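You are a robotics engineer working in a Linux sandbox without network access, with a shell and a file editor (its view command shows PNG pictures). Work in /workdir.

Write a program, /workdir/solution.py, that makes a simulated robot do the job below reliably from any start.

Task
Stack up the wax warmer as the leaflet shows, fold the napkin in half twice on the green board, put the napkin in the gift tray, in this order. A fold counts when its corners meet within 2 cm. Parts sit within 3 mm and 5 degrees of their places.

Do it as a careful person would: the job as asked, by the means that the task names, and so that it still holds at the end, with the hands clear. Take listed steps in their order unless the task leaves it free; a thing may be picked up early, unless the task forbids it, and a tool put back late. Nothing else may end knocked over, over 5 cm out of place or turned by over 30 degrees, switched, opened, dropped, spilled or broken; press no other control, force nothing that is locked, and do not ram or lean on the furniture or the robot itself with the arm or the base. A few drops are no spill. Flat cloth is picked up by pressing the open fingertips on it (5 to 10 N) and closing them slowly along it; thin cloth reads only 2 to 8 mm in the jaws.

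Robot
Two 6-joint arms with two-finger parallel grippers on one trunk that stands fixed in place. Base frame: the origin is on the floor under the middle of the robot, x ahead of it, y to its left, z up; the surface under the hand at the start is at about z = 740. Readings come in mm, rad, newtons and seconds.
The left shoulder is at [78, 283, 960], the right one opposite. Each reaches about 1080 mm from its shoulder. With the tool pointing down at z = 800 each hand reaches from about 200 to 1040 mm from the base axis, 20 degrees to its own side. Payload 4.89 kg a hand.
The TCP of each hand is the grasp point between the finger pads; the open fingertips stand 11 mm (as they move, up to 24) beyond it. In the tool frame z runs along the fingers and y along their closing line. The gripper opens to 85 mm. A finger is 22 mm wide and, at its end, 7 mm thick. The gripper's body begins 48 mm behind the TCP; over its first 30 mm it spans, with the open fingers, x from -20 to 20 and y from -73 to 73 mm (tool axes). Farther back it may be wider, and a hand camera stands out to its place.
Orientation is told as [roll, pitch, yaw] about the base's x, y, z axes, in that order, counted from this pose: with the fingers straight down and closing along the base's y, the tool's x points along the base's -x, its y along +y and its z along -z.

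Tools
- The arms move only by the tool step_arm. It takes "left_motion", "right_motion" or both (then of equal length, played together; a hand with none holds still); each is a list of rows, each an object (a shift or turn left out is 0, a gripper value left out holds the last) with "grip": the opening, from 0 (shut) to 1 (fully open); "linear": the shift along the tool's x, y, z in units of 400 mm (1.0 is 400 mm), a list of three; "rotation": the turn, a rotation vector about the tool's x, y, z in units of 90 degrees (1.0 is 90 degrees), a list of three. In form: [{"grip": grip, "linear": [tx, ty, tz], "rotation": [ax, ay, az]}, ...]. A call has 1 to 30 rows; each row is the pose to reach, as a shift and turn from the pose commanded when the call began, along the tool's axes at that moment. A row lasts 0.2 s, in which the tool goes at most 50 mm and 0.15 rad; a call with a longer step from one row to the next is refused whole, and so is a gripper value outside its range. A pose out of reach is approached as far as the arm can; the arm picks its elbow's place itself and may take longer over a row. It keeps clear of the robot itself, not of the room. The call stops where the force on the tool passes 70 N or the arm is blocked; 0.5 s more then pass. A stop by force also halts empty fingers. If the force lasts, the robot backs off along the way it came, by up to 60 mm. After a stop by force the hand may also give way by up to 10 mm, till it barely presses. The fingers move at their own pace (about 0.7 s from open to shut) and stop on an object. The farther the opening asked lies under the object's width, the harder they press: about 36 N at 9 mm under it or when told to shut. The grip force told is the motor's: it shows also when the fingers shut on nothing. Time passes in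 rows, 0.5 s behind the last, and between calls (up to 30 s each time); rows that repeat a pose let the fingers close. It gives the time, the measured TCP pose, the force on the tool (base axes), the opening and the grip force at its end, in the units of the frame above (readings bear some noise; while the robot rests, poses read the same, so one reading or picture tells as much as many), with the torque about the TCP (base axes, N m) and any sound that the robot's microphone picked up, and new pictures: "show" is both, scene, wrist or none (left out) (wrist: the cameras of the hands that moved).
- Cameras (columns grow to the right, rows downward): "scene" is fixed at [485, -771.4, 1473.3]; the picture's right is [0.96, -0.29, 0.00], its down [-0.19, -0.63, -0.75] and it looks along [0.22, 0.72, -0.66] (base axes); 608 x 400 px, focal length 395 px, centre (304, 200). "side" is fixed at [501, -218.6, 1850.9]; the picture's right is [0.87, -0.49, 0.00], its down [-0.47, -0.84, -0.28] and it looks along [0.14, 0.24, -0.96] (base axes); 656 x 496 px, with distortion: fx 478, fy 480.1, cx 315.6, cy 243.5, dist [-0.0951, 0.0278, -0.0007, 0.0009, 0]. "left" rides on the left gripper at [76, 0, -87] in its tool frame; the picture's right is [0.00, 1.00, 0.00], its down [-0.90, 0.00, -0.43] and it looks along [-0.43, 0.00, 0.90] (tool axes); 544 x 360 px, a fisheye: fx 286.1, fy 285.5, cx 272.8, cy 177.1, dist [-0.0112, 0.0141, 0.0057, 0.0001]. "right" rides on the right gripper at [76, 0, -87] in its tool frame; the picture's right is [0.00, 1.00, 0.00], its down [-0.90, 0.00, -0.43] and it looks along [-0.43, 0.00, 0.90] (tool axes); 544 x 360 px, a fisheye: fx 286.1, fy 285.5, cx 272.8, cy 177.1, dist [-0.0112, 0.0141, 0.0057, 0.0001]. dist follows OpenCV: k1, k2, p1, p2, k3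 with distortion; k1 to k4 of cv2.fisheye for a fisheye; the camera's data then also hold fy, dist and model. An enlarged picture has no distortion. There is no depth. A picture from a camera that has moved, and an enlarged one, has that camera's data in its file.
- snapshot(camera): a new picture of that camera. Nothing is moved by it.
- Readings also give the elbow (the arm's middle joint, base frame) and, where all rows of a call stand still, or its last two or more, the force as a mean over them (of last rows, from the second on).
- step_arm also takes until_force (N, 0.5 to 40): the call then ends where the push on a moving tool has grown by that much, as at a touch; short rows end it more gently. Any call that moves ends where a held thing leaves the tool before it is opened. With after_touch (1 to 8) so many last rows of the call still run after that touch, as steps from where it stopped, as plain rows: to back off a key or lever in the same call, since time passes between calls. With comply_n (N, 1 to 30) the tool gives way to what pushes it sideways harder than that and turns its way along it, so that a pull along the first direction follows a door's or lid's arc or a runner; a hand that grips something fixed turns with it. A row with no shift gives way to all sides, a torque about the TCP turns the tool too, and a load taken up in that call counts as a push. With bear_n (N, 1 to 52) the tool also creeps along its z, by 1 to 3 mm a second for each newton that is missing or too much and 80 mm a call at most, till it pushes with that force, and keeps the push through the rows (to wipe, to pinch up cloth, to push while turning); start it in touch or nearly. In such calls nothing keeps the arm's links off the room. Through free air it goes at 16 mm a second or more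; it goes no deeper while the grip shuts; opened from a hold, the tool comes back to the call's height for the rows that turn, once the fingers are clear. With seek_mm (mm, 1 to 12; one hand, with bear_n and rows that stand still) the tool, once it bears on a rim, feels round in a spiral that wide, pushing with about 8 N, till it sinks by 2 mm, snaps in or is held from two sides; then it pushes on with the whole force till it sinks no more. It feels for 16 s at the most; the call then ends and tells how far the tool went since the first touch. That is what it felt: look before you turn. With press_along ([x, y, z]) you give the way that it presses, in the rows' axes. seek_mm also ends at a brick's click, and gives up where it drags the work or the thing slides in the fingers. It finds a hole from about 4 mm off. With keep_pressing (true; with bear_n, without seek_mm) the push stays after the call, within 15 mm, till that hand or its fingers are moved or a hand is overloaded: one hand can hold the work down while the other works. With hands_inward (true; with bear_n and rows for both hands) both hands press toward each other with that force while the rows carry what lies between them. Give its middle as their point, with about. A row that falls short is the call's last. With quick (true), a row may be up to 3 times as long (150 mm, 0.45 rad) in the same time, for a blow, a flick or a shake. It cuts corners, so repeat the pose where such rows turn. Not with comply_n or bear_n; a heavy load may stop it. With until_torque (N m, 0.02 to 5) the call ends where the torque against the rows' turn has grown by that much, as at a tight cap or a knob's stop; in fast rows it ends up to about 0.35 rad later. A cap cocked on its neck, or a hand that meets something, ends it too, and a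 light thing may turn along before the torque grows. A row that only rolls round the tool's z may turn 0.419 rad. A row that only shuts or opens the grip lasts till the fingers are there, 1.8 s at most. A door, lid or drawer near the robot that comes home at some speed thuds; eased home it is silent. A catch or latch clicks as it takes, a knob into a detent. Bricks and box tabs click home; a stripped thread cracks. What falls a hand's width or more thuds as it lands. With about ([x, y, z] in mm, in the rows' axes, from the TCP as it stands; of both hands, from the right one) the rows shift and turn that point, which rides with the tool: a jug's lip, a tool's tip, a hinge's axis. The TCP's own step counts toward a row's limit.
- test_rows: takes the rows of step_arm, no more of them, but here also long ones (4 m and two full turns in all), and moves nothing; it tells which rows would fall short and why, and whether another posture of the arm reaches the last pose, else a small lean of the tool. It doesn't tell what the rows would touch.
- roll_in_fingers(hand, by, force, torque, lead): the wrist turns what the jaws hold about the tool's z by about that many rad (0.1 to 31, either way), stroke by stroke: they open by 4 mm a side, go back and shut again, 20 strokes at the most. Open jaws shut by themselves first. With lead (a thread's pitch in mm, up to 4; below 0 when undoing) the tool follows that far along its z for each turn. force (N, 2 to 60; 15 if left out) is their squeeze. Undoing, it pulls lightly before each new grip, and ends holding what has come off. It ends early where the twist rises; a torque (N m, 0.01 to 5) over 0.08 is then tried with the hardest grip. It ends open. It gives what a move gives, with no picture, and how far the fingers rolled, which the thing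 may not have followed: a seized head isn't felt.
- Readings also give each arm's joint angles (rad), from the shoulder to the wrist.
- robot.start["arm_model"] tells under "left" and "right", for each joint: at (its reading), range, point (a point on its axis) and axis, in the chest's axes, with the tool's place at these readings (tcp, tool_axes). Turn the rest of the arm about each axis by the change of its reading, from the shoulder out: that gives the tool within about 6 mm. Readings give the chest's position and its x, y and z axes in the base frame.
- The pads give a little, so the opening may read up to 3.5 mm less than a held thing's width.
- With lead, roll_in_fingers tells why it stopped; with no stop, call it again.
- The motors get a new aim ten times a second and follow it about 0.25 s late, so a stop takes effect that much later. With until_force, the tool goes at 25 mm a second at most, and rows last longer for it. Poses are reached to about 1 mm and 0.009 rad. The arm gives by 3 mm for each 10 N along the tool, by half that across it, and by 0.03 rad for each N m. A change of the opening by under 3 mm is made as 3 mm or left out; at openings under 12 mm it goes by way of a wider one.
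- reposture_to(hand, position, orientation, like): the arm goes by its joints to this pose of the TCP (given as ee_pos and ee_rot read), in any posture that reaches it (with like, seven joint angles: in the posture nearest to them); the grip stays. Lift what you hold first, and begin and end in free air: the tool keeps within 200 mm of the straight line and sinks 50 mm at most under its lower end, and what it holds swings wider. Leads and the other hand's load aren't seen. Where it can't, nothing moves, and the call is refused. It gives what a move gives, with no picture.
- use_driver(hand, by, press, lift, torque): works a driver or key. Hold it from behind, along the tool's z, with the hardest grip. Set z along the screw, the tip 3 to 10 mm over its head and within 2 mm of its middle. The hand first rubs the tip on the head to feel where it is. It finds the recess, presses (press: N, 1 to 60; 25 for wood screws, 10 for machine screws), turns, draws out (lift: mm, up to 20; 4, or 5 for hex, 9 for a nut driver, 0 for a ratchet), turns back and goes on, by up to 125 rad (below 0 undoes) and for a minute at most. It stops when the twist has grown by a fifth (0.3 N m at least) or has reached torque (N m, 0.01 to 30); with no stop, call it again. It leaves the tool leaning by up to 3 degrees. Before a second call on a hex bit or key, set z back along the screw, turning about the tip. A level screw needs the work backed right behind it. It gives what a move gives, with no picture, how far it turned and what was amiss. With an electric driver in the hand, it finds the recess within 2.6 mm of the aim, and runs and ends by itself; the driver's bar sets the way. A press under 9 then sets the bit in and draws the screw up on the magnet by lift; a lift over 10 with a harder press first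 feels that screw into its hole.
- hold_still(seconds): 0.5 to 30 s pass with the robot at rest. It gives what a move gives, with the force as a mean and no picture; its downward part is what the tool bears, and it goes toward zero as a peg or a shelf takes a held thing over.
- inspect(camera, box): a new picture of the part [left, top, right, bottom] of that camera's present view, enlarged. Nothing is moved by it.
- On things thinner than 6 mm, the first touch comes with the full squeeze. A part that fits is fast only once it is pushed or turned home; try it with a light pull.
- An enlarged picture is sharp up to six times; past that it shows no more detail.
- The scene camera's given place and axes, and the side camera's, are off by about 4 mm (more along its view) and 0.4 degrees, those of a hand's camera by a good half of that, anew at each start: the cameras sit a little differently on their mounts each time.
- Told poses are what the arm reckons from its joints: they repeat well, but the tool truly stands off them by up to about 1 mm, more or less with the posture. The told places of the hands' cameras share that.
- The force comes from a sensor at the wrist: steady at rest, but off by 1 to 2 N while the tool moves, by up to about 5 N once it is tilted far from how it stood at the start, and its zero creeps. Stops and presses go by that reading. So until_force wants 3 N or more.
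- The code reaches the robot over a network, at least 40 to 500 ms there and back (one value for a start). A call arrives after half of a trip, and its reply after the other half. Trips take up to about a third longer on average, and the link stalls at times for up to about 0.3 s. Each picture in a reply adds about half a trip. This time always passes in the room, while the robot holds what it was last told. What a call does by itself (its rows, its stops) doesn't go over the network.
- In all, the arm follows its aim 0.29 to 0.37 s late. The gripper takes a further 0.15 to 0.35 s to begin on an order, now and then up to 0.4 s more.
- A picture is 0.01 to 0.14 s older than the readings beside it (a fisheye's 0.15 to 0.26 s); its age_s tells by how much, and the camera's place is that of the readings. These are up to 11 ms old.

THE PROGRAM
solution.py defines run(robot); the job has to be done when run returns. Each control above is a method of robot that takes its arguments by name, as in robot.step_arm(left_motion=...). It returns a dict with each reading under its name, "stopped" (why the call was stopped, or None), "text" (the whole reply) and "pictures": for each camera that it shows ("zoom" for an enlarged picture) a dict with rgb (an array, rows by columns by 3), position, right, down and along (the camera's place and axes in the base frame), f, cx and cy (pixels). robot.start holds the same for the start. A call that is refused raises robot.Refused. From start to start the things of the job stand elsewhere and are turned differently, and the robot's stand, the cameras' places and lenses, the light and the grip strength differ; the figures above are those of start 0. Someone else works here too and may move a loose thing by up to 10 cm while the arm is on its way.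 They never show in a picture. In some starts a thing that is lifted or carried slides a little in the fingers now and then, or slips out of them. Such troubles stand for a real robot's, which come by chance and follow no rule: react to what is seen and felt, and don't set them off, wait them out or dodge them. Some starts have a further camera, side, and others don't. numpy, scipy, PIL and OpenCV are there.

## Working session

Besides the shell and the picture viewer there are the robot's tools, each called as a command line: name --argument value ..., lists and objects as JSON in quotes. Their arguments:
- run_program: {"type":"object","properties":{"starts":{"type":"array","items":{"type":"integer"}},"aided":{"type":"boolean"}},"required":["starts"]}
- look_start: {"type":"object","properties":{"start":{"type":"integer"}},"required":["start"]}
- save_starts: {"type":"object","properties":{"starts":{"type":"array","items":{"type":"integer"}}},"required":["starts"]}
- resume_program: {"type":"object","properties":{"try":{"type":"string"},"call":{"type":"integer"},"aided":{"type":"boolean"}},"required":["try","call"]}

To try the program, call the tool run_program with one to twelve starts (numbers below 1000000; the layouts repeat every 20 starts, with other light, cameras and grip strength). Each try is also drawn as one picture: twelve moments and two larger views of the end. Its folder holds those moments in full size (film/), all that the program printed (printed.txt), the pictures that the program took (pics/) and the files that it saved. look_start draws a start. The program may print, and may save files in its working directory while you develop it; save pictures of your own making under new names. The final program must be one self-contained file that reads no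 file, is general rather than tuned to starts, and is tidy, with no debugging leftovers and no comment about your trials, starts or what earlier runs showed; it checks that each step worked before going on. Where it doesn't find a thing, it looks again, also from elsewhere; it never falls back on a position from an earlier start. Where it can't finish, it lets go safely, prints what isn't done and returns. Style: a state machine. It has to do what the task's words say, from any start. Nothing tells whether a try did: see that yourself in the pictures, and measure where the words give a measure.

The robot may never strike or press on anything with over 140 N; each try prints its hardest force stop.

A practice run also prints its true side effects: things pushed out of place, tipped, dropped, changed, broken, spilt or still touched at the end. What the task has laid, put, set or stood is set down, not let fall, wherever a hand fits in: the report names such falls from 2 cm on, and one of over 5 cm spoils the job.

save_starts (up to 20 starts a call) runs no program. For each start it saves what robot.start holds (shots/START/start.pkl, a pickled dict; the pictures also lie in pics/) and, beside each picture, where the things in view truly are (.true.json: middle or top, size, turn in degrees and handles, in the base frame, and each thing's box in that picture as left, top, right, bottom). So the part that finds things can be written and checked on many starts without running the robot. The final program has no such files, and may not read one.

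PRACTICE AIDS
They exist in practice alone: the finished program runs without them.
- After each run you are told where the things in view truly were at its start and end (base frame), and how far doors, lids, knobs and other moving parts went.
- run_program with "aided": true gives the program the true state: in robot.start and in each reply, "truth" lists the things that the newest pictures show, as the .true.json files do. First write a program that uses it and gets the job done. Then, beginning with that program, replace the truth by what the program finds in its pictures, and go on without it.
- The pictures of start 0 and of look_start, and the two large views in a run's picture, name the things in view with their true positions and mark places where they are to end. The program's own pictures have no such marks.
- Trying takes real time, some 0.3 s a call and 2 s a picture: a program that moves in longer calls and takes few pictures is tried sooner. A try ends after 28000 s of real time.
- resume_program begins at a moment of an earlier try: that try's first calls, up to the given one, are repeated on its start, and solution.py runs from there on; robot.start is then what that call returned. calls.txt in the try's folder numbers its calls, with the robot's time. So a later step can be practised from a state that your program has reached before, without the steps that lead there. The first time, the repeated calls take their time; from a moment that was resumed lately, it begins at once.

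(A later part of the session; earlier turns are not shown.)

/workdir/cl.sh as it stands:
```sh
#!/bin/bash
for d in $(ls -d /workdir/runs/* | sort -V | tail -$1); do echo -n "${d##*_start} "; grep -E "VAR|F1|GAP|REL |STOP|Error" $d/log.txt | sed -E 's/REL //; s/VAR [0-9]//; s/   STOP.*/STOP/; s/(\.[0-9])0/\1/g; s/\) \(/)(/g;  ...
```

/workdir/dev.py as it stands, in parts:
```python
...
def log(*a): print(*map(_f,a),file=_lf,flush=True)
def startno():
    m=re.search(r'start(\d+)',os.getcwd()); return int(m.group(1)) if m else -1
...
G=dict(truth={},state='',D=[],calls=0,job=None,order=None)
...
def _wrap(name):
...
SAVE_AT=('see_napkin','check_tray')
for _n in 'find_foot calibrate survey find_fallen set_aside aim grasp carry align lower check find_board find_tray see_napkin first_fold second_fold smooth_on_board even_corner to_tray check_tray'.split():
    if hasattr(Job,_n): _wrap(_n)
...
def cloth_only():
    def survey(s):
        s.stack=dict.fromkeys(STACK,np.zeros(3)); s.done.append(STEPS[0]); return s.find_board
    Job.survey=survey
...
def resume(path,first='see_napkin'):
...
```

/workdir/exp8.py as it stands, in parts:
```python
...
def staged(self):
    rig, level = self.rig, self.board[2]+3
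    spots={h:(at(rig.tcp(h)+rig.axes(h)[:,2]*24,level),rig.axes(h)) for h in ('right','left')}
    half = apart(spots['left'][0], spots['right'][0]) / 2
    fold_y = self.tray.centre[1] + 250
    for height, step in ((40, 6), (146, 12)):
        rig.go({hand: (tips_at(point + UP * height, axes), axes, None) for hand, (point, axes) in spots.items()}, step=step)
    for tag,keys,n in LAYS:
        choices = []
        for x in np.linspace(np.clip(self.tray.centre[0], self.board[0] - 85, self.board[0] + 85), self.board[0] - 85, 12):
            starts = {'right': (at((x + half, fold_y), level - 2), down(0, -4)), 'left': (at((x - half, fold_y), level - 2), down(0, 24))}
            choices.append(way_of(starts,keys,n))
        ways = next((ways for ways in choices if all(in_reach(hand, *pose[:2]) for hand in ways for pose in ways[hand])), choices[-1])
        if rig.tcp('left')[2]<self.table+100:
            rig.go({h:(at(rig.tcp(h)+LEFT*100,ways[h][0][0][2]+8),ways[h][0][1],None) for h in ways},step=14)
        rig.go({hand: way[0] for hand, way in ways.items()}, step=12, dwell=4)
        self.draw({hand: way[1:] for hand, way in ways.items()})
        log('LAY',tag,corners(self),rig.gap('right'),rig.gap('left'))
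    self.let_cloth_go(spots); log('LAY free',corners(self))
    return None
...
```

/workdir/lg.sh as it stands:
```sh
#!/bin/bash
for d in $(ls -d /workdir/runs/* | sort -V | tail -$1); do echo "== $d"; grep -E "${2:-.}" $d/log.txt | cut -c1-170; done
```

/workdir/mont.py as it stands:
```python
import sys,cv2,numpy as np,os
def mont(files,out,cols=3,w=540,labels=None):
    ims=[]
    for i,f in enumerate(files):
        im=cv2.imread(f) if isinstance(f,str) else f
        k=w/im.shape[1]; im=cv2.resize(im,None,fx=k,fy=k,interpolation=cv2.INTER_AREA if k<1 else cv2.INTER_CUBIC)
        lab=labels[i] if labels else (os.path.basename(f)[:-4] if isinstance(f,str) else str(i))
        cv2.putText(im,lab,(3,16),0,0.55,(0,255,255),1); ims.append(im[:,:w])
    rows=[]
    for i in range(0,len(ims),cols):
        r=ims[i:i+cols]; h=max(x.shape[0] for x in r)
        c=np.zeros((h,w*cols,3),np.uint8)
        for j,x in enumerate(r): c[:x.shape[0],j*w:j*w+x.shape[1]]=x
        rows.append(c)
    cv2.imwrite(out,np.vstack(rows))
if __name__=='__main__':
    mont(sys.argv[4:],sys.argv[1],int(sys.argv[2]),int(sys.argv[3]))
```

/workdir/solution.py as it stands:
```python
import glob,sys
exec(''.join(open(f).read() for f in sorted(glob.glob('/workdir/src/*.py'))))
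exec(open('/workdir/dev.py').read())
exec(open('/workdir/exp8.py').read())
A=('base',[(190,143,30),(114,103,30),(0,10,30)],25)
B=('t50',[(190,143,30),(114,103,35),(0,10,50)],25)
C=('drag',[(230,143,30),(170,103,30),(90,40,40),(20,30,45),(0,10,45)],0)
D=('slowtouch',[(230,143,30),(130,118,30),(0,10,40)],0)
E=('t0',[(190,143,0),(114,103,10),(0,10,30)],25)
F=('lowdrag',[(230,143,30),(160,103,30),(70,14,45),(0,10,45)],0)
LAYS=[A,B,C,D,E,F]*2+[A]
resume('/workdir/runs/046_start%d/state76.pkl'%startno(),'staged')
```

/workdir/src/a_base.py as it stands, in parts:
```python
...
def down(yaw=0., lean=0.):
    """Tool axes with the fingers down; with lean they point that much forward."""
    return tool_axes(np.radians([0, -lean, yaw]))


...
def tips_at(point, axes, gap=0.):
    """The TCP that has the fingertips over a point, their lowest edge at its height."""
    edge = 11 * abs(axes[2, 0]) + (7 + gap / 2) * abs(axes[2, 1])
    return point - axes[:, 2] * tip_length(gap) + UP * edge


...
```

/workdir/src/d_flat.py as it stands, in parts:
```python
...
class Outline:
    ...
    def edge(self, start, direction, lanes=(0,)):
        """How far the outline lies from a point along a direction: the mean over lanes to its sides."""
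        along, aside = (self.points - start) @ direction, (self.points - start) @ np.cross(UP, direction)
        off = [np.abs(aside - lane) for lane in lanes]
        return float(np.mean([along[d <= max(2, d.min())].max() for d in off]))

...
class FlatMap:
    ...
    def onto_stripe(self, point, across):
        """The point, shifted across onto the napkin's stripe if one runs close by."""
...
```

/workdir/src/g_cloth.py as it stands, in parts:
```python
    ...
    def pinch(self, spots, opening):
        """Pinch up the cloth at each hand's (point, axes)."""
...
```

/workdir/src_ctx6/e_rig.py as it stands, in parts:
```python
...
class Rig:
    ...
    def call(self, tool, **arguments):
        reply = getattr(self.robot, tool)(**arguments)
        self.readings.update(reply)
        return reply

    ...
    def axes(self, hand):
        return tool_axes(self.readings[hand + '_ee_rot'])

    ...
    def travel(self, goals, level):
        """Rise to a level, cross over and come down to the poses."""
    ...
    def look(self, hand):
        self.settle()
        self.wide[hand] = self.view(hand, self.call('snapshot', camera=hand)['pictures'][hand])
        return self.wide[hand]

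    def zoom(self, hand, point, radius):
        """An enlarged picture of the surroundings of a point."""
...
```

resume_program --try "046_start1086" --call 105 --aided true

```text
start 1086: the program ran to its end; ended at 361 s after 56 calls; force stops 0; side effects: none; picture: runs/049_start1086/film.png
truly, at the start (base frame, mm): warmer foot middle [709.0, 308.0, 750.0], turned -37.0 degrees; tealight cup middle [599.0, 502.0, 749.0], turned -176.0 degrees; tealight middle [584.0, 269.0, 756.0], turned 93.0 degrees; warmer sleeve middle [700.0, 556.0, 775.0], turned -8.0 degrees; copper collar middle [850.0, 349.0, 749.0], turned -26.0 degrees; melting dish middle [605.0, 421.0, 750.0], turned -99.0 degrees; wax tart middle [778.0, 411.0, 748.0], turned 89.0 degrees; pierced dome middle [831.0, 536.0, 760.0], turned 85.0 degrees; napkin middle [736.0, 24.0, 744.0], its own corners [[586.0, 165.0, 745.0], [594.0, -116.0, 745.0], [878.0, -112.0, 745.0], [869.0, 169.0, 745.0]], 100% lying open; green board top [710.0, 30.0, 744.0], turned -90.0 degrees; gift tray top [684.0, -283.0, 745.0], turned -83.0 degrees; gift tray middle [684.0, -283.0, 751.0], turned -83.0 degrees; wax tablet middle [705.0, 770.0, 789.0], turned -82.0 degrees
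truly, at the end (base frame, mm): warmer foot middle [709.0, 307.0, 750.0], turned -37.0 degrees; tealight cup middle [599.0, 502.0, 749.0], turned -176.0 degrees; tealight middle [584.0, 269.0, 756.0], turned 93.0 degrees; warmer sleeve middle [700.0, 556.0, 775.0], turned -8.0 degrees; copper collar middle [850.0, 349.0, 749.0], turned -26.0 degrees; melting dish middle [605.0, 421.0, 750.0], turned -99.0 degrees; wax tart middle [778.0, 411.0, 748.0], turned 89.0 degrees; pierced dome middle [831.0, 536.0, 760.0], turned 85.0 degrees; napkin middle [684.0, 22.0, 750.0], its own corners [[612.0, 93.0, 745.0], [625.0, 69.0, 745.0], [624.0, 70.0, 745.0], [614.0, 95.0, 745.0]], 27% lying open; green board top [710.0, 30.0, 744.0], turned -90.0 degrees; gift tray top [684.0, -283.0, 745.0], turned -83.0 degrees; gift tray middle [684.0, -283.0, 751.0], turned -83.0 degrees; warmer leaflet middle [1038.0, 247.0, 873.0], turned -90.0 degrees
Done: stack the wax warmer
NOT DONE: fold the napkin twice
NOT DONE: put the napkin in the gift tray
```

```bash
cd /workdir; ./lg.sh 1 "LAY|STOP|SHORT|Error"
```

```text
== /workdir/runs/049_start1086
LAY base (-1,-1)(14,-24)(11,-25)=28 1.60 2.40
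LAY t50 (-2,-2)(13,-24)(15,-17)=27 1.60 1.90
LAY drag (-3,-2)(10,-25)(12,-17)=27 1.60 1.90
LAY slowtouch (-3,-2)(9,-25)(13,-18)=27 1.60 1.90
LAY t0 (-2,-1)(12,-24)(13,-25)=28 1.60 1.90
LAY lowdrag (-3,-2)(11,-24)(14,-20)=26 1.60 1.90
LAY base (-3,-2)(10,-25)(13,-22)=27 1.60 1.90
LAY t50 (-2,-1)(9,-23)(12,-22)=25 1.60 1.90
LAY drag (-3,-2)(8,-24)(13,-21)=25 1.60 1.90
LAY slowtouch (-4,-1)(8,-25)(13,-20)=27 1.60 1.90
LAY t0 (-2,-1)(12,-24)(14,-25)=29 1.60 1.90
LAY lowdrag (-2,-1)(9,-23)(10,-24)=26 1.60 1.90
LAY base (-2,-1)(9,-24)(10,-25)=27 1.60 1.90
LAY free (-2,-2)(10,-25)(11,-26)=28
```

```bash
cd /workdir; sed -n 104,116p runs/049_start1086/calls.txt; ls runs/049_start1086/film runs/049_start1086/pics | head -30; cat runs/049_start1086/pics/*_scene.json | head -30 | tr -d '\n ' | cut -c1-400; uptime
```

```text
104 184.9 s hold_still
105 185.0 s inspect
106 187.3 s step_arm
107 190.0 s step_arm
108 193.9 s step_arm
109 199.4 s step_arm
110 199.5 s snapshot
111 203.0 s step_arm
112 206.1 s step_arm
113 211.6 s step_arm
114 211.7 s snapshot
115 215.1 s step_arm
116 218.9 s step_arm
runs/049_start1086/film:
00_185s.png
01_200s.png
02_212s.png
03_226s.png
04_240s.png
05_252s.png
06_267s.png
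07_291s.png
08_319s.png
09_332s.png
10_358s.png
11_361s.png

runs/049_start1086/pics:
132_zoom.json
132_zoom.png
138_scene.json
138_scene.png
143_scene.json
143_scene.png
148_scene.json
148_scene.png
153_scene.json
153_scene.png
157_scene.json
157_scene.png
162_scene.json
162_scene.png
166_scene.json
{"position":[183.1,1095.6,1647.8],"right":[-0.8564,-0.5163,0.0],"down":[-0.3351,0.5559,-0.7607],"along":[0.3928,-0.6515,-0.6491],"f":549.5,"cx":304.0,"cy":200.0,"age_s":0.048}{"position":[183.1,1095.6,1647.8],"right":[-0.8564,-0.5163,0.0],"down":[-0.3351,0.5559,-0.7607],"along":[0.3928,-0.6515,-0.6491],"f":549.5,"cx":304.0,"cy":200.0,"age_s":0.034}{"position":[183.1,1095.6,1647.8],"right":[-0.8564
 20:26:05 up  8:49,  0 users,  load average: 0.02, 0.03, 0.02
```

```bash
cd /workdir; cat >> exp8.py <<'E'
def stage(s,tag,pic=False):
    rig=s.rig
    rig.call('snapshot',camera='scene')
    C=np.array(G['truth']['napkin']['own_corners'],float)[G['order']][[1,0,2,3]]; I=lambda v:str(tuple(int(round(x)) for x in v)).replace(' ','')
    tip=rig.tcp('left')+rig.axes('left')[:,2]*24
    log('ST',tag,*[I(c-tip) for c in C],'gap',rig.gap('right'),rig.gap('left'))
    if pic:
        P=rig.readings['pictures']['scene']; d=(tip+AHEAD*55-UP*60-P['position'])@np.array([P['right'],P['down'],P['along']]).T; u=np.array([P['cx'],P['cy']])+P['f']*d[:2]/d[2]; r=P['f']*110/d[2]
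        rig.call('inspect',camera='scene',box=[int(x) for x in (*(u-r),*(u+r))])
        for h in HANDS:
            if h not in rig.wide: rig.look(h)
            rig.zoom(h,rig.tcp(h)+rig.axes(h)[:,2]*24-UP*50,90)
def peek(s): stage(s,'now',True)
Job.peek=peek
E
sed -i "s/,'staged')/,'peek')/" solution.py
```

```text
(no output)
```

resume_program --try "049_start1086" --call 108 --aided true

```text
start 1086: the program ran to its end; ended at 199 s after 10 calls; force stops 0; side effects: gift napkin is still touched; picture: runs/050_start1086/film.png
truly, at the start (base frame, mm): warmer foot middle [709.0, 308.0, 750.0], turned -37.0 degrees; tealight cup middle [599.0, 502.0, 749.0], turned -176.0 degrees; tealight middle [584.0, 269.0, 756.0], turned 93.0 degrees; warmer sleeve middle [700.0, 556.0, 775.0], turned -8.0 degrees; copper collar middle [850.0, 349.0, 749.0], turned -26.0 degrees; melting dish middle [605.0, 421.0, 750.0], turned -99.0 degrees; wax tart middle [778.0, 411.0, 748.0], turned 89.0 degrees; pierced dome middle [831.0, 536.0, 760.0], turned 85.0 degrees; napkin middle [736.0, 24.0, 744.0], its own corners [[586.0, 165.0, 745.0], [594.0, -116.0, 745.0], [878.0, -112.0, 745.0], [869.0, 169.0, 745.0]], 100% lying open; green board top [710.0, 30.0, 744.0], turned -90.0 degrees; gift tray top [684.0, -283.0, 745.0], turned -83.0 degrees; gift tray middle [684.0, -283.0, 751.0], turned -83.0 degrees; wax tablet middle [705.0, 770.0, 789.0], turned -82.0 degrees
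truly, at the end (base frame, mm): warmer foot middle [709.0, 307.0, 750.0], turned -37.0 degrees; tealight cup middle [599.0, 502.0, 749.0], turned -176.0 degrees; tealight middle [584.0, 269.0, 756.0], turned 93.0 degrees; warmer sleeve middle [700.0, 556.0, 775.0], turned -8.0 degrees; copper collar middle [850.0, 349.0, 749.0], turned -26.0 degrees; melting dish middle [605.0, 421.0, 750.0], turned -99.0 degrees; wax tart middle [778.0, 411.0, 748.0], turned 89.0 degrees; pierced dome middle [831.0, 536.0, 760.0], turned 85.0 degrees; napkin middle [681.0, 161.0, 833.0], its own corners [[609.0, 180.0, 771.0], [622.0, 151.0, 766.0], [623.0, 150.0, 762.0], [609.0, 179.0, 769.0]], 10% lying open; green board top [710.0, 30.0, 744.0], turned -90.0 degrees; gift tray top [684.0, -283.0, 745.0], turned -83.0 degrees; warmer leaflet middle [1038.0, 247.0, 873.0], turned -90.0 degrees
Done: stack the wax warmer
NOT DONE: fold the napkin twice
NOT DONE: put the napkin in the gift tray
```

```bash
cd /workdir; ./lg.sh 1 "ST |STOP|SHORT|Error"; d=$(ls -d runs/* | sort -V | tail -1); ls $d/pics/*zoom.png;  python mont.py view/m.png 3 520 $(ls $d/pics/*zoom.png | tail -3)
```

```text
== /workdir/runs/050_start1086
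ST now (-19,23,-124) (-19,22,-126) (-5,-7,-133) (-6,-6,-129) gap 1.60 2.40
runs/050_start1086/pics/137_zoom.png
runs/050_start1086/pics/141_zoom.png
runs/050_start1086/pics/145_zoom.png
```

View /workdir/view/m.png

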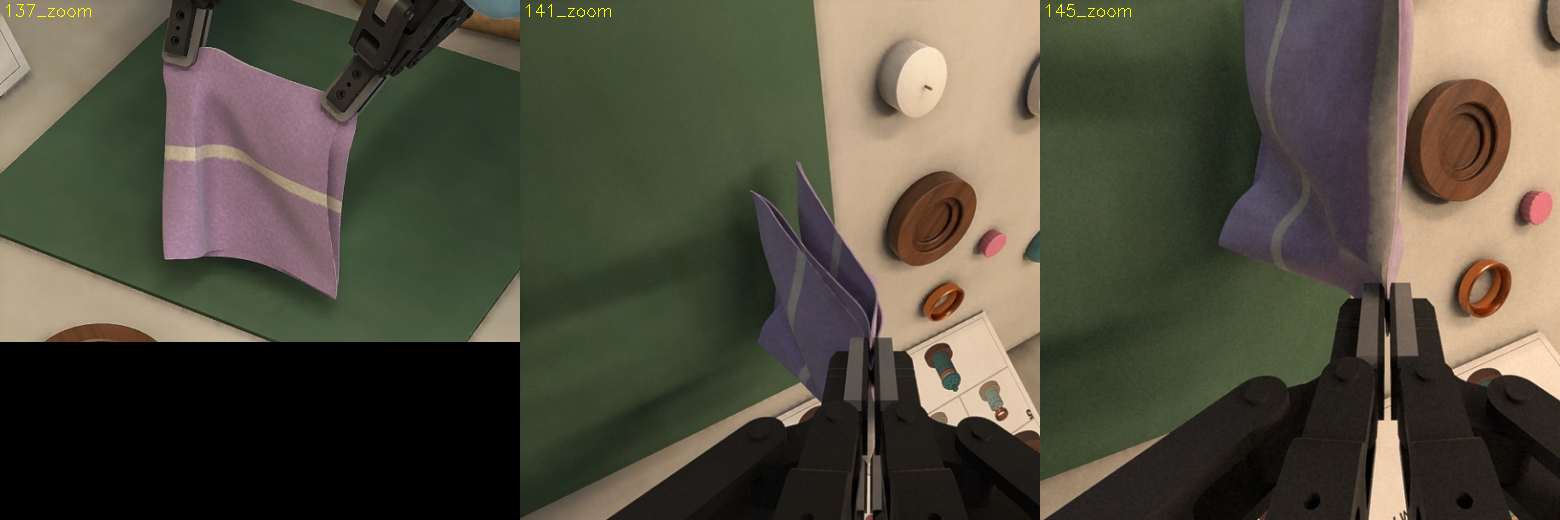

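resume_program --try "049_start1086" --call 112 --aided true

```text
start 1086: the program ran to its end; ended at 211 s after 10 calls; force stops 0; side effects: gift napkin is still touched; picture: runs/051_start1086/film.png
truly, at the start (base frame, mm): warmer foot middle [709.0, 308.0, 750.0], turned -37.0 degrees; tealight cup middle [599.0, 502.0, 749.0], turned -176.0 degrees; tealight middle [584.0, 269.0, 756.0], turned 93.0 degrees; warmer sleeve middle [700.0, 556.0, 775.0], turned -8.0 degrees; copper collar middle [850.0, 349.0, 749.0], turned -26.0 degrees; melting dish middle [605.0, 421.0, 750.0], turned -99.0 degrees; wax tart middle [778.0, 411.0, 748.0], turned 89.0 degrees; pierced dome middle [831.0, 536.0, 760.0], turned 85.0 degrees; napkin middle [736.0, 24.0, 744.0], its own corners [[586.0, 165.0, 745.0], [594.0, -116.0, 745.0], [878.0, -112.0, 745.0], [869.0, 169.0, 745.0]], 100% lying open; green board top [710.0, 30.0, 744.0], turned -90.0 degrees; gift tray top [684.0, -283.0, 745.0], turned -83.0 degrees; gift tray middle [684.0, -283.0, 751.0], turned -83.0 degrees; wax tablet middle [705.0, 770.0, 789.0], turned -82.0 degrees
truly, at the end (base frame, mm): warmer foot middle [709.0, 307.0, 750.0], turned -37.0 degrees; tealight cup middle [599.0, 502.0, 749.0], turned -176.0 degrees; tealight middle [584.0, 269.0, 756.0], turned 93.0 degrees; warmer sleeve middle [700.0, 556.0, 775.0], turned -8.0 degrees; copper collar middle [850.0, 349.0, 749.0], turned -26.0 degrees; melting dish middle [605.0, 421.0, 750.0], turned -99.0 degrees; wax tart middle [778.0, 411.0, 748.0], turned 89.0 degrees; pierced dome middle [831.0, 536.0, 760.0], turned 85.0 degrees; napkin middle [681.0, 162.0, 833.0], its own corners [[606.0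, 181.0, 772.0], [624.0, 156.0, 766.0], [619.0, 157.0, 771.0], [607.0, 179.0, 770.0]], 10% lying open; green board top [710.0, 30.0, 744.0], turned -90.0 degrees; gift tray top [684.0, -283.0, 745.0], turned -83.0 degrees; warmer leaflet middle [1038.0, 247.0, 873.0], turned -90.0 degrees
Done: stack the wax warmer
NOT DONE: fold the napkin twice
NOT DONE: put the napkin in the gift tray
```

```bash
cd /workdir; ./lg.sh 1 "ST |STOP|SHORT|Error"; d=$(ls -d runs/* | sort -V | tail -1);  python mont.py view/m.png 3 520 $(ls $d/pics/*zoom.png | tail -3)
```

```text
== /workdir/runs/051_start1086
ST now (-23,24,-124) (-22,23,-126) (-10,1,-125) (-5,0,-130) gap 1.60 2.40
```

View /workdir/view/m.png

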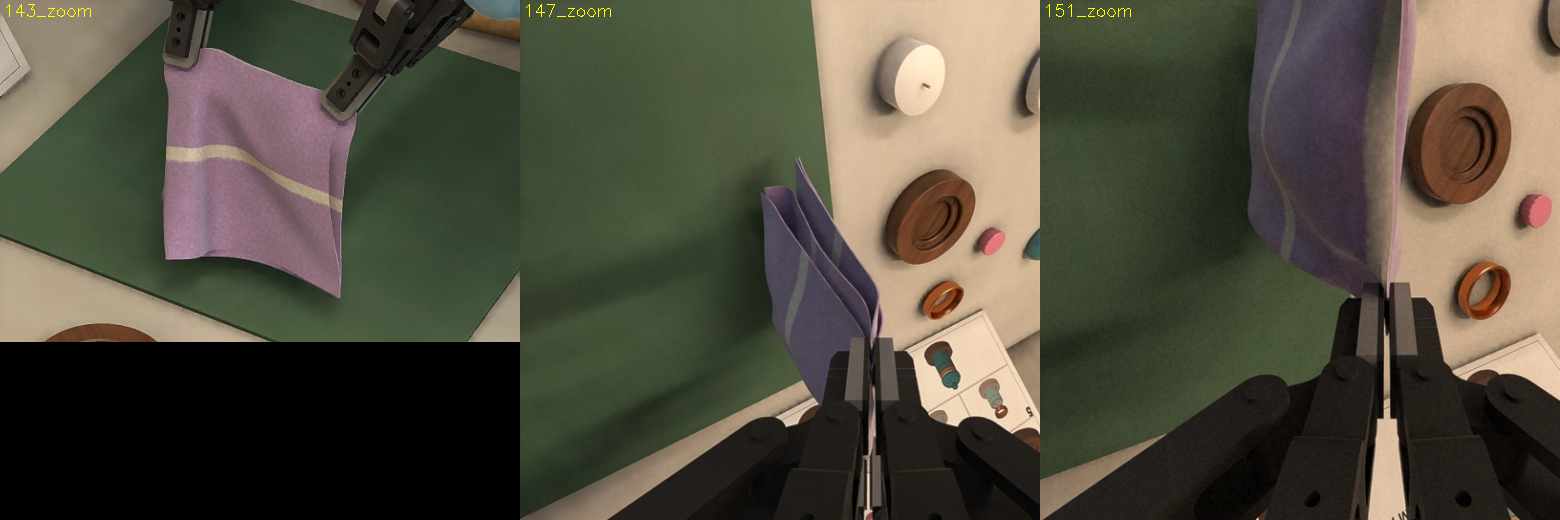

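```bash
cd /workdir; sed -i 's/    for height, step in ((40, 6), (146, 12)):/    for height, step in ((40, 6), (146, 12))[2*(rig.tcp("left")[2]>850):]:/' exp8.py; cat > solution.py <<'E'
import glob,sys
exec(''.join(open(f).read() for f in sorted(glob.glob('/workdir/src/*.py'))))
exec(open('/workdir/dev.py').read())
exec(open('/workdir/exp8.py').read())
A=('base',[(190,143,30),(114,103,30),(0,10,30)],25)
Gz=('arc',[(215,130,30),(115,115,30),(85,100,30),(58,78,30),(35,50,30),(14,20,30),(0,10,30)],0)
LAYS=[Gz]
resume('/workdir/runs/046_start%d/state76.pkl'%startno(),'staged')
E
```

```text
(no output)
```

resume_program --try "049_start1086" --call 107 --aided true

```text
start 1086: the program ran to its end; ended at 204 s after 6 calls; force stops 0; side effects: none; picture: runs/052_start1086/film.png
truly, at the start (base frame, mm): warmer foot middle [709.0, 308.0, 750.0], turned -37.0 degrees; tealight cup middle [599.0, 502.0, 749.0], turned -176.0 degrees; tealight middle [584.0, 269.0, 756.0], turned 93.0 degrees; warmer sleeve middle [700.0, 556.0, 775.0], turned -8.0 degrees; copper collar middle [850.0, 349.0, 749.0], turned -26.0 degrees; melting dish middle [605.0, 421.0, 750.0], turned -99.0 degrees; wax tart middle [778.0, 411.0, 748.0], turned 89.0 degrees; pierced dome middle [831.0, 536.0, 760.0], turned 85.0 degrees; napkin middle [736.0, 24.0, 744.0], its own corners [[586.0, 165.0, 745.0], [594.0, -116.0, 745.0], [878.0, -112.0, 745.0], [869.0, 169.0, 745.0]], 100% lying open; green board top [710.0, 30.0, 744.0], turned -90.0 degrees; gift tray top [684.0, -283.0, 745.0], turned -83.0 degrees; gift tray middle [684.0, -283.0, 751.0], turned -83.0 degrees; wax tablet middle [705.0, 770.0, 789.0], turned -82.0 degrees
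truly, at the end (base frame, mm): warmer foot middle [709.0, 307.0, 750.0], turned -37.0 degrees; tealight cup middle [599.0, 502.0, 749.0], turned -176.0 degrees; tealight middle [584.0, 269.0, 756.0], turned 93.0 degrees; warmer sleeve middle [700.0, 556.0, 775.0], turned -8.0 degrees; copper collar middle [850.0, 349.0, 749.0], turned -26.0 degrees; melting dish middle [605.0, 421.0, 750.0], turned -99.0 degrees; wax tart middle [778.0, 411.0, 748.0], turned 89.0 degrees; pierced dome middle [831.0, 536.0, 760.0], turned 85.0 degrees; napkin middle [682.0, 23.0, 748.0], its own corners [[608.0, 93.0, 745.0], [603.0, 62.0, 745.0], [627.0, 97.0, 745.0], [611.0, 94.0, 745.0]], 28% lying open; green board top [710.0, 30.0, 744.0], turned -90.0 degrees; gift tray top [684.0, -283.0, 745.0], turned -83.0 degrees; gift tray middle [684.0, -283.0, 751.0], turned -83.0 degrees; warmer leaflet middle [1038.0, 247.0, 873.0], turned -90.0 degrees
Done: stack the wax warmer
NOT DONE: fold the napkin twice
NOT DONE: put the napkin in the gift tray
```

```bash
cd /workdir; ./lg.sh 1 "LAY|STOP|SHORT|Error"
```

```text
== /workdir/runs/052_start1086
LAY arc (-1,-1)(16,3)(-8,-32)=42 1.60 2.40
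LAY free (-3,-1)(16,3)(-8,-32)=42
```

```bash
cd /workdir; cat >> exp8.py <<'E'
def filmed(self):
    rig, level = self.rig, self.board[2]+3
    _draw=self.draw
    def draw(ways):
        a=0
        for b in CUTS:
            _draw({h:w[a:b] for h,w in ways.items()}); a=b
            if 'left' not in rig.wide: rig.look('left')
            C=np.array(G['truth']['napkin']['own_corners'],float); tip=rig.tcp('left')+rig.axes('left')[:,2]*24; h=tip[2]-745
            rig.zoom('left',at(tip+LEFT*max(0,125-h)-AHEAD*10,755),50)
            C=np.array(G['truth']['napkin']['own_corners'],float)[G['order']][[1,0,2,3]]; I=lambda v:str(tuple(int(round(x)) for x in v)).replace(' ','')
            log('ST',b,'h%.0f'%h,*[I(c-at(tip,745)) for c in C])
    self.draw=draw
    return staged(self)
Job.filmed=filmed
E
sed -i "s/LAYS=\[Gz\]/LAYS=[A]; CUTS=(3,4,5,6,7,9,11,13,16,19,24)/; s/,'staged')/,'filmed')/" solution.py
```

```text
(no output)
```

resume_program --try "049_start1086" --call 107 --aided true

```text
start 1086: the program ran to its end; ended at 224 s after 40 calls; force stops 0; side effects: none; picture: runs/053_start1086/film.png
truly, at the start (base frame, mm): warmer foot middle [709.0, 308.0, 750.0], turned -37.0 degrees; tealight cup middle [599.0, 502.0, 749.0], turned -176.0 degrees; tealight middle [584.0, 269.0, 756.0], turned 93.0 degrees; warmer sleeve middle [700.0, 556.0, 775.0], turned -8.0 degrees; copper collar middle [850.0, 349.0, 749.0], turned -26.0 degrees; melting dish middle [605.0, 421.0, 750.0], turned -99.0 degrees; wax tart middle [778.0, 411.0, 748.0], turned 89.0 degrees; pierced dome middle [831.0, 536.0, 760.0], turned 85.0 degrees; napkin middle [736.0, 24.0, 744.0], its own corners [[586.0, 165.0, 745.0], [594.0, -116.0, 745.0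], [878.0, -112.0, 745.0], [869.0, 169.0, 745.0]], 100% lying open; green board top [710.0, 30.0, 744.0], turned -90.0 degrees; gift tray top [684.0, -283.0, 745.0], turned -83.0 degrees; gift tray middle [684.0, -283.0, 751.0], turned -83.0 degrees; wax tablet middle [705.0, 770.0, 789.0], turned -82.0 degrees
truly, at the end (base frame, mm): warmer foot middle [709.0, 307.0, 750.0], turned -37.0 degrees; tealight cup middle [599.0, 502.0, 749.0], turned -176.0 degrees; tealight middle [584.0, 269.0, 756.0], turned 93.0 degrees; warmer sleeve middle [700.0, 556.0, 775.0], turned -8.0 degrees; copper collar middle [850.0, 349.0, 749.0], turned -26.0 degrees; melting dish middle [605.0, 421.0, 750.0], turned -99.0 degrees; wax tart middle [778.0, 411.0, 748.0], turned 89.0 degrees; pierced dome middle [831.0, 536.0, 760.0], turned 85.0 degrees; napkin middle [683.0, 23.0, 748.0], its own corners [[608.0, 94.0, 745.0], [620.0, 78.0, 745.0], [629.0, 96.0, 745.0], [611.0, 94.0, 745.0]], 28% lying open; green board top [710.0, 30.0, 744.0], turned -90.0 degrees; gift tray top [684.0, -283.0, 745.0], turned -83.0 degrees; gift tray middle [684.0, -283.0, 751.0], turned -83.0 degrees; warmer leaflet middle [1038.0, 247.0, 873.0], turned -90.0 degrees
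Done: stack the wax warmer
NOT DONE: fold the napkin twice
NOT DONE: put the napkin in the gift tray
```

```bash
cd /workdir; ./lg.sh 1 "LAY|ST |STOP|SHORT|Error"; d=$(ls -d runs/* | sort -V | tail -1);  python mont.py view/m.png 4 380 $(ls $d/pics/*zoom.png | tail -11)
```

```text
== /workdir/runs/053_start1086
ST 3 h136 (-21,24,13) (-20,23,10) (-7,-6,3) (-8,-5,7)
ST 4 h132 (-21,25,8) (-20,24,6) (-6,2,0) (-7,-1,2)
ST 5 h128 (-22,27,5) (-21,27,2) (-7,11,0) (-3,7,0)
ST 6 h124 (-22,30,1) (-21,30,0) (-8,23,0) (-6,7,0)
ST 7 h119 (-22,36,1) (-21,36,0) (-7,32,0) (-7,10,0)
ST 9 h109 (-22,48,0) (-21,50,0) (-6,46,0) (-10,17,0)
ST 11 h97 (-24,63,0) (-23,65,0) (-7,62,0) (-11,32,0)
ST 13 h85 (-24,77,0) (-22,78,0) (-6,75,0) (-11,46,0)
ST 16 h66 (-22,99,0) (-20,100,0) (-4,97,0) (-10,70,0)
ST 19 h48 (-20,110,0) (-18,111,0) (-2,107,0) (-10,86,0)
ST 24 h18 (-18,127,0) (-17,127,0) (1,129,0) (-8,111,0)
LAY base (-1,0)(18,2)(9,-16)=20 1.60 2.40
LAY free (-3,0)(18,2)(9,-16)=21
```

View /workdir/view/m.png

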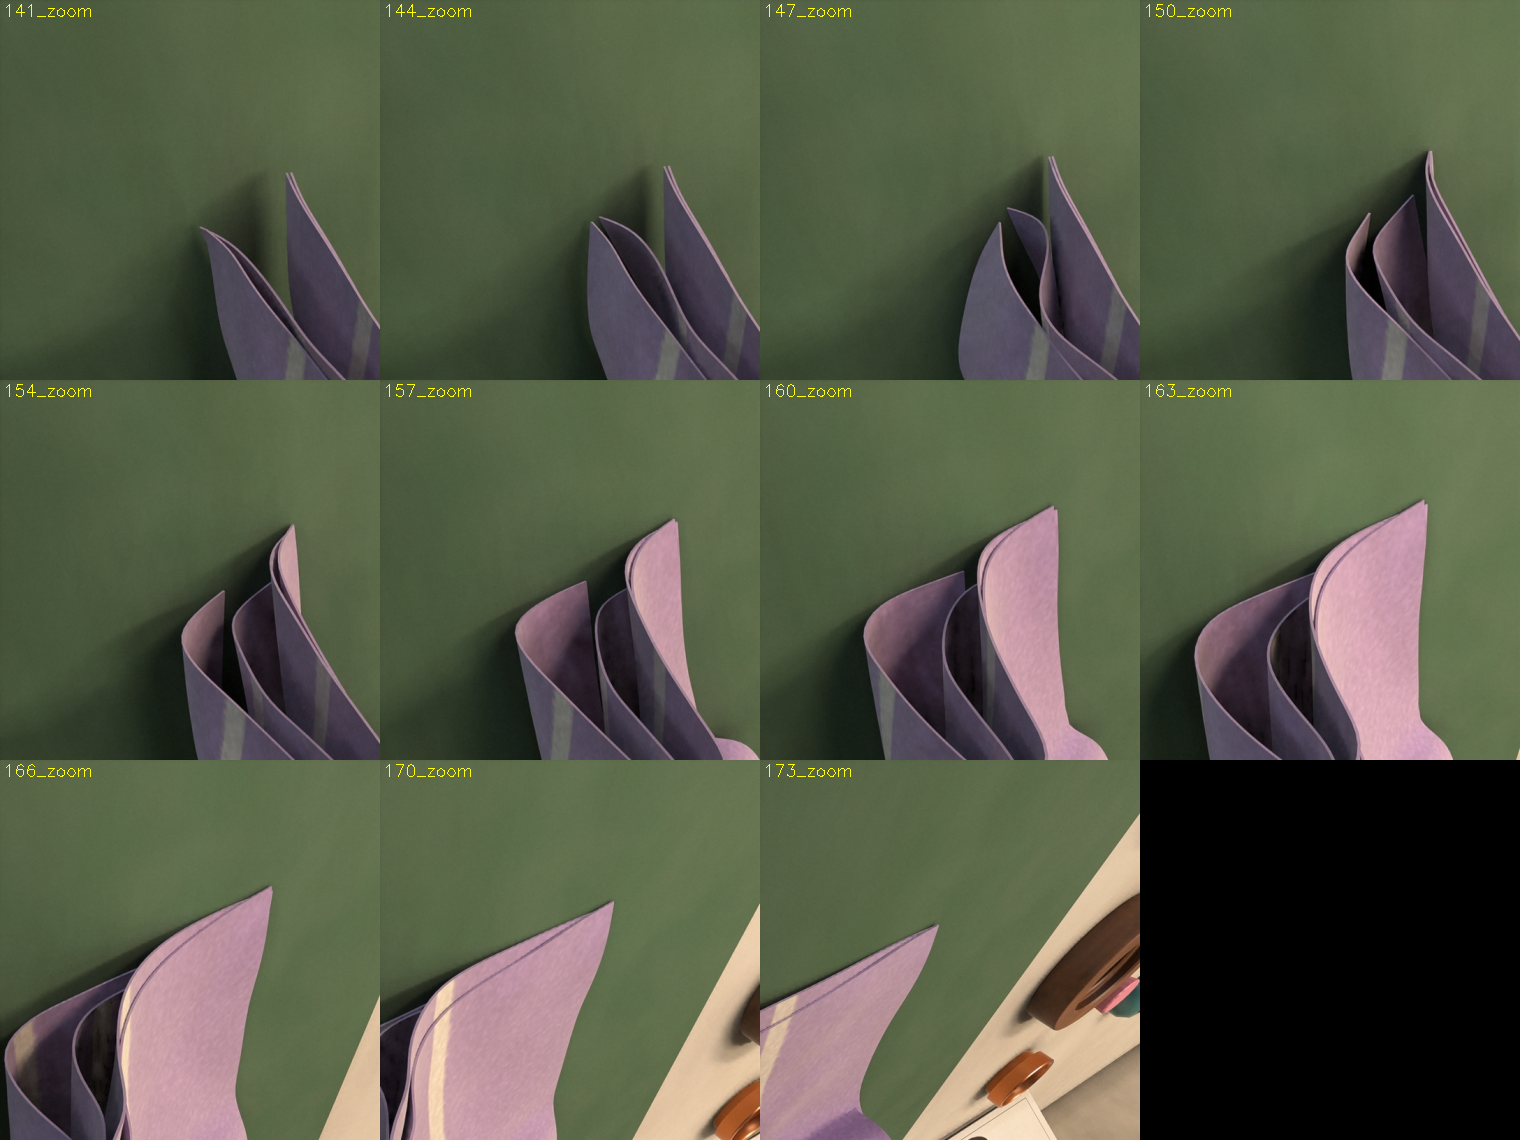

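```bash
cd /workdir; cat > solution.py <<'E'
import glob,sys
exec(''.join(open(f).read() for f in sorted(glob.glob('/workdir/src/*.py'))))
exec(open('/workdir/dev.py').read())
exec(open('/workdir/exp8.py').read())
A=('base',[(190,143,30),(114,103,30),(0,10,30)],25)
V1=('v1',[(215,132,30),(150,118,30),(90,75,45),(40,35,55),(0,14,55)],0)
V2=('v2',[(230,132,30),(170,118,30),(110,60,45),(80,30,60),(0,18,60)],0)
V3=('v3',[(230,132,30),(170,118,30),(110,60,45),(80,30,45),(0,10,45)],0)
V4=('v4',[(230,132,60),(170,118,60),(100,50,60),(0,30,60)],0)
LAYS=[V2,V1,V3,V4,V2]
resume('/workdir/runs/046_start%d/state76.pkl'%startno(),'staged')
E
```

```text
(no output)
```

resume_program --try "049_start1086" --call 107 --aided true

```text
start 1086: the program ran to its end; ended at 260 s after 22 calls; force stops 0; side effects: none; picture: runs/054_start1086/film.png
truly, at the start (base frame, mm): warmer foot middle [709.0, 308.0, 750.0], turned -37.0 degrees; tealight cup middle [599.0, 502.0, 749.0], turned -176.0 degrees; tealight middle [584.0, 269.0, 756.0], turned 93.0 degrees; warmer sleeve middle [700.0, 556.0, 775.0], turned -8.0 degrees; copper collar middle [850.0, 349.0, 749.0], turned -26.0 degrees; melting dish middle [605.0, 421.0, 750.0], turned -99.0 degrees; wax tart middle [778.0, 411.0, 748.0], turned 89.0 degrees; pierced dome middle [831.0, 536.0, 760.0], turned 85.0 degrees; napkin middle [736.0, 24.0, 744.0], its own corners [[586.0, 165.0, 745.0], [594.0, -116.0, 745.0], [878.0, -112.0, 745.0], [869.0, 169.0, 745.0]], 100% lying open; green board top [710.0, 30.0, 744.0], turned -90.0 degrees; gift tray top [684.0, -283.0, 745.0], turned -83.0 degrees; gift tray middle [684.0, -283.0, 751.0], turned -83.0 degrees; wax tablet middle [705.0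, 770.0, 789.0], turned -82.0 degrees
truly, at the end (base frame, mm): warmer foot middle [709.0, 307.0, 750.0], turned -37.0 degrees; tealight cup middle [599.0, 502.0, 749.0], turned -176.0 degrees; tealight middle [584.0, 269.0, 756.0], turned 93.0 degrees; warmer sleeve middle [700.0, 556.0, 775.0], turned -8.0 degrees; copper collar middle [850.0, 349.0, 749.0], turned -26.0 degrees; melting dish middle [605.0, 421.0, 750.0], turned -99.0 degrees; wax tart middle [778.0, 411.0, 748.0], turned 89.0 degrees; pierced dome middle [831.0, 536.0, 760.0], turned 85.0 degrees; napkin middle [684.0, 19.0, 750.0], its own corners [[616.0, 93.0, 746.0], [630.0, 75.0, 744.0], [630.0, 96.0, 745.0], [620.0, 93.0, 746.0]], 27% lying open; green board top [710.0, 30.0, 744.0], turned -90.0 degrees; gift tray top [684.0, -283.0, 745.0], turned -83.0 degrees; gift tray middle [684.0, -283.0, 751.0], turned -83.0 degrees; warmer leaflet middle [1038.0, 247.0, 873.0], turned -90.0 degrees
Done: stack the wax warmer
NOT DONE: fold the napkin twice
NOT DONE: put the napkin in the gift tray
```

```bash
cd /workdir; ./lg.sh 1 "LAY|ST |STOP|SHORT|Error"
```

```text
== /workdir/runs/054_start1086
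LAY v2 (-3,-1)(14,2)(9,-20)=23 1.60 1.90
LAY v1 (-4,-1)(11,3)(12,-16)=22 1.60 1.90
LAY v3 (-4,0)(10,4)(13,-17)=24 1.60 1.90
LAY v4 (-5,-2)(8,4)(13,-11)=20 1.60 1.90
LAY v2 (-4,0)(10,4)(10,-17)=22 1.60 1.90
LAY free (-4,0)(10,3)(10,-18)=23
```

```bash
cd /workdir; cat > exp9.py <<'E'
def second_fold(self):
    rig, strip, level = self.rig, self.shape, self.board[2] + 3
    spots = {}
    for hand, end, inset, lean in (('right', 1, 12, -4), ('left', -1, 21, 24)):
        outward = strip.ahead * end
        inside = self.flat.onto_stripe(strip.centre + outward * (strip.size[0] / 2 - 20), strip.left)
        point = inside + outward * (strip.edge(inside, outward, (-20, 20)) - inset)
        spots[hand] = (at(point, level), down(strip.yaw, lean))
    above = {hand: (tips_at(point + UP * 110, axes), axes, None) for hand, (point, axes) in spots.items()}
    rig.travel({**above, 'left': (above['left'][0] + LEFT * 200 + UP * 60, *above['left'][1:])}, self.safe_level)
    rig.go(above)
    if not self.pinch(spots, (42,42)): return None
    return staged(self)
Job.second_fold=second_fold; _wrap('second_fold')
E
cat > solution.py <<'E'
import glob,sys
exec(''.join(open(f).read() for f in sorted(glob.glob('/workdir/src/*.py'))))
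exec(open('/workdir/dev.py').read())
CEN=dict(left=0,right=0)
for f in 'exp7','exp8','exp9': exec(open('/workdir/%s.py'%f).read())
def Gt(t): return ('g%d'%t,[(215,131,t),(135,113,t),(114,103,t),(0,10,t)],28)
LAYS=[Gt(30),Gt(30),Gt(50)]
Job.MOST_VISITS=6
cloth_only()
E
sed -i 's/VAR|F1|GAP|REL /VAR|F1|GAP|LAY|SHORT|REL /' cl.sh
```

```text
(no output)
```

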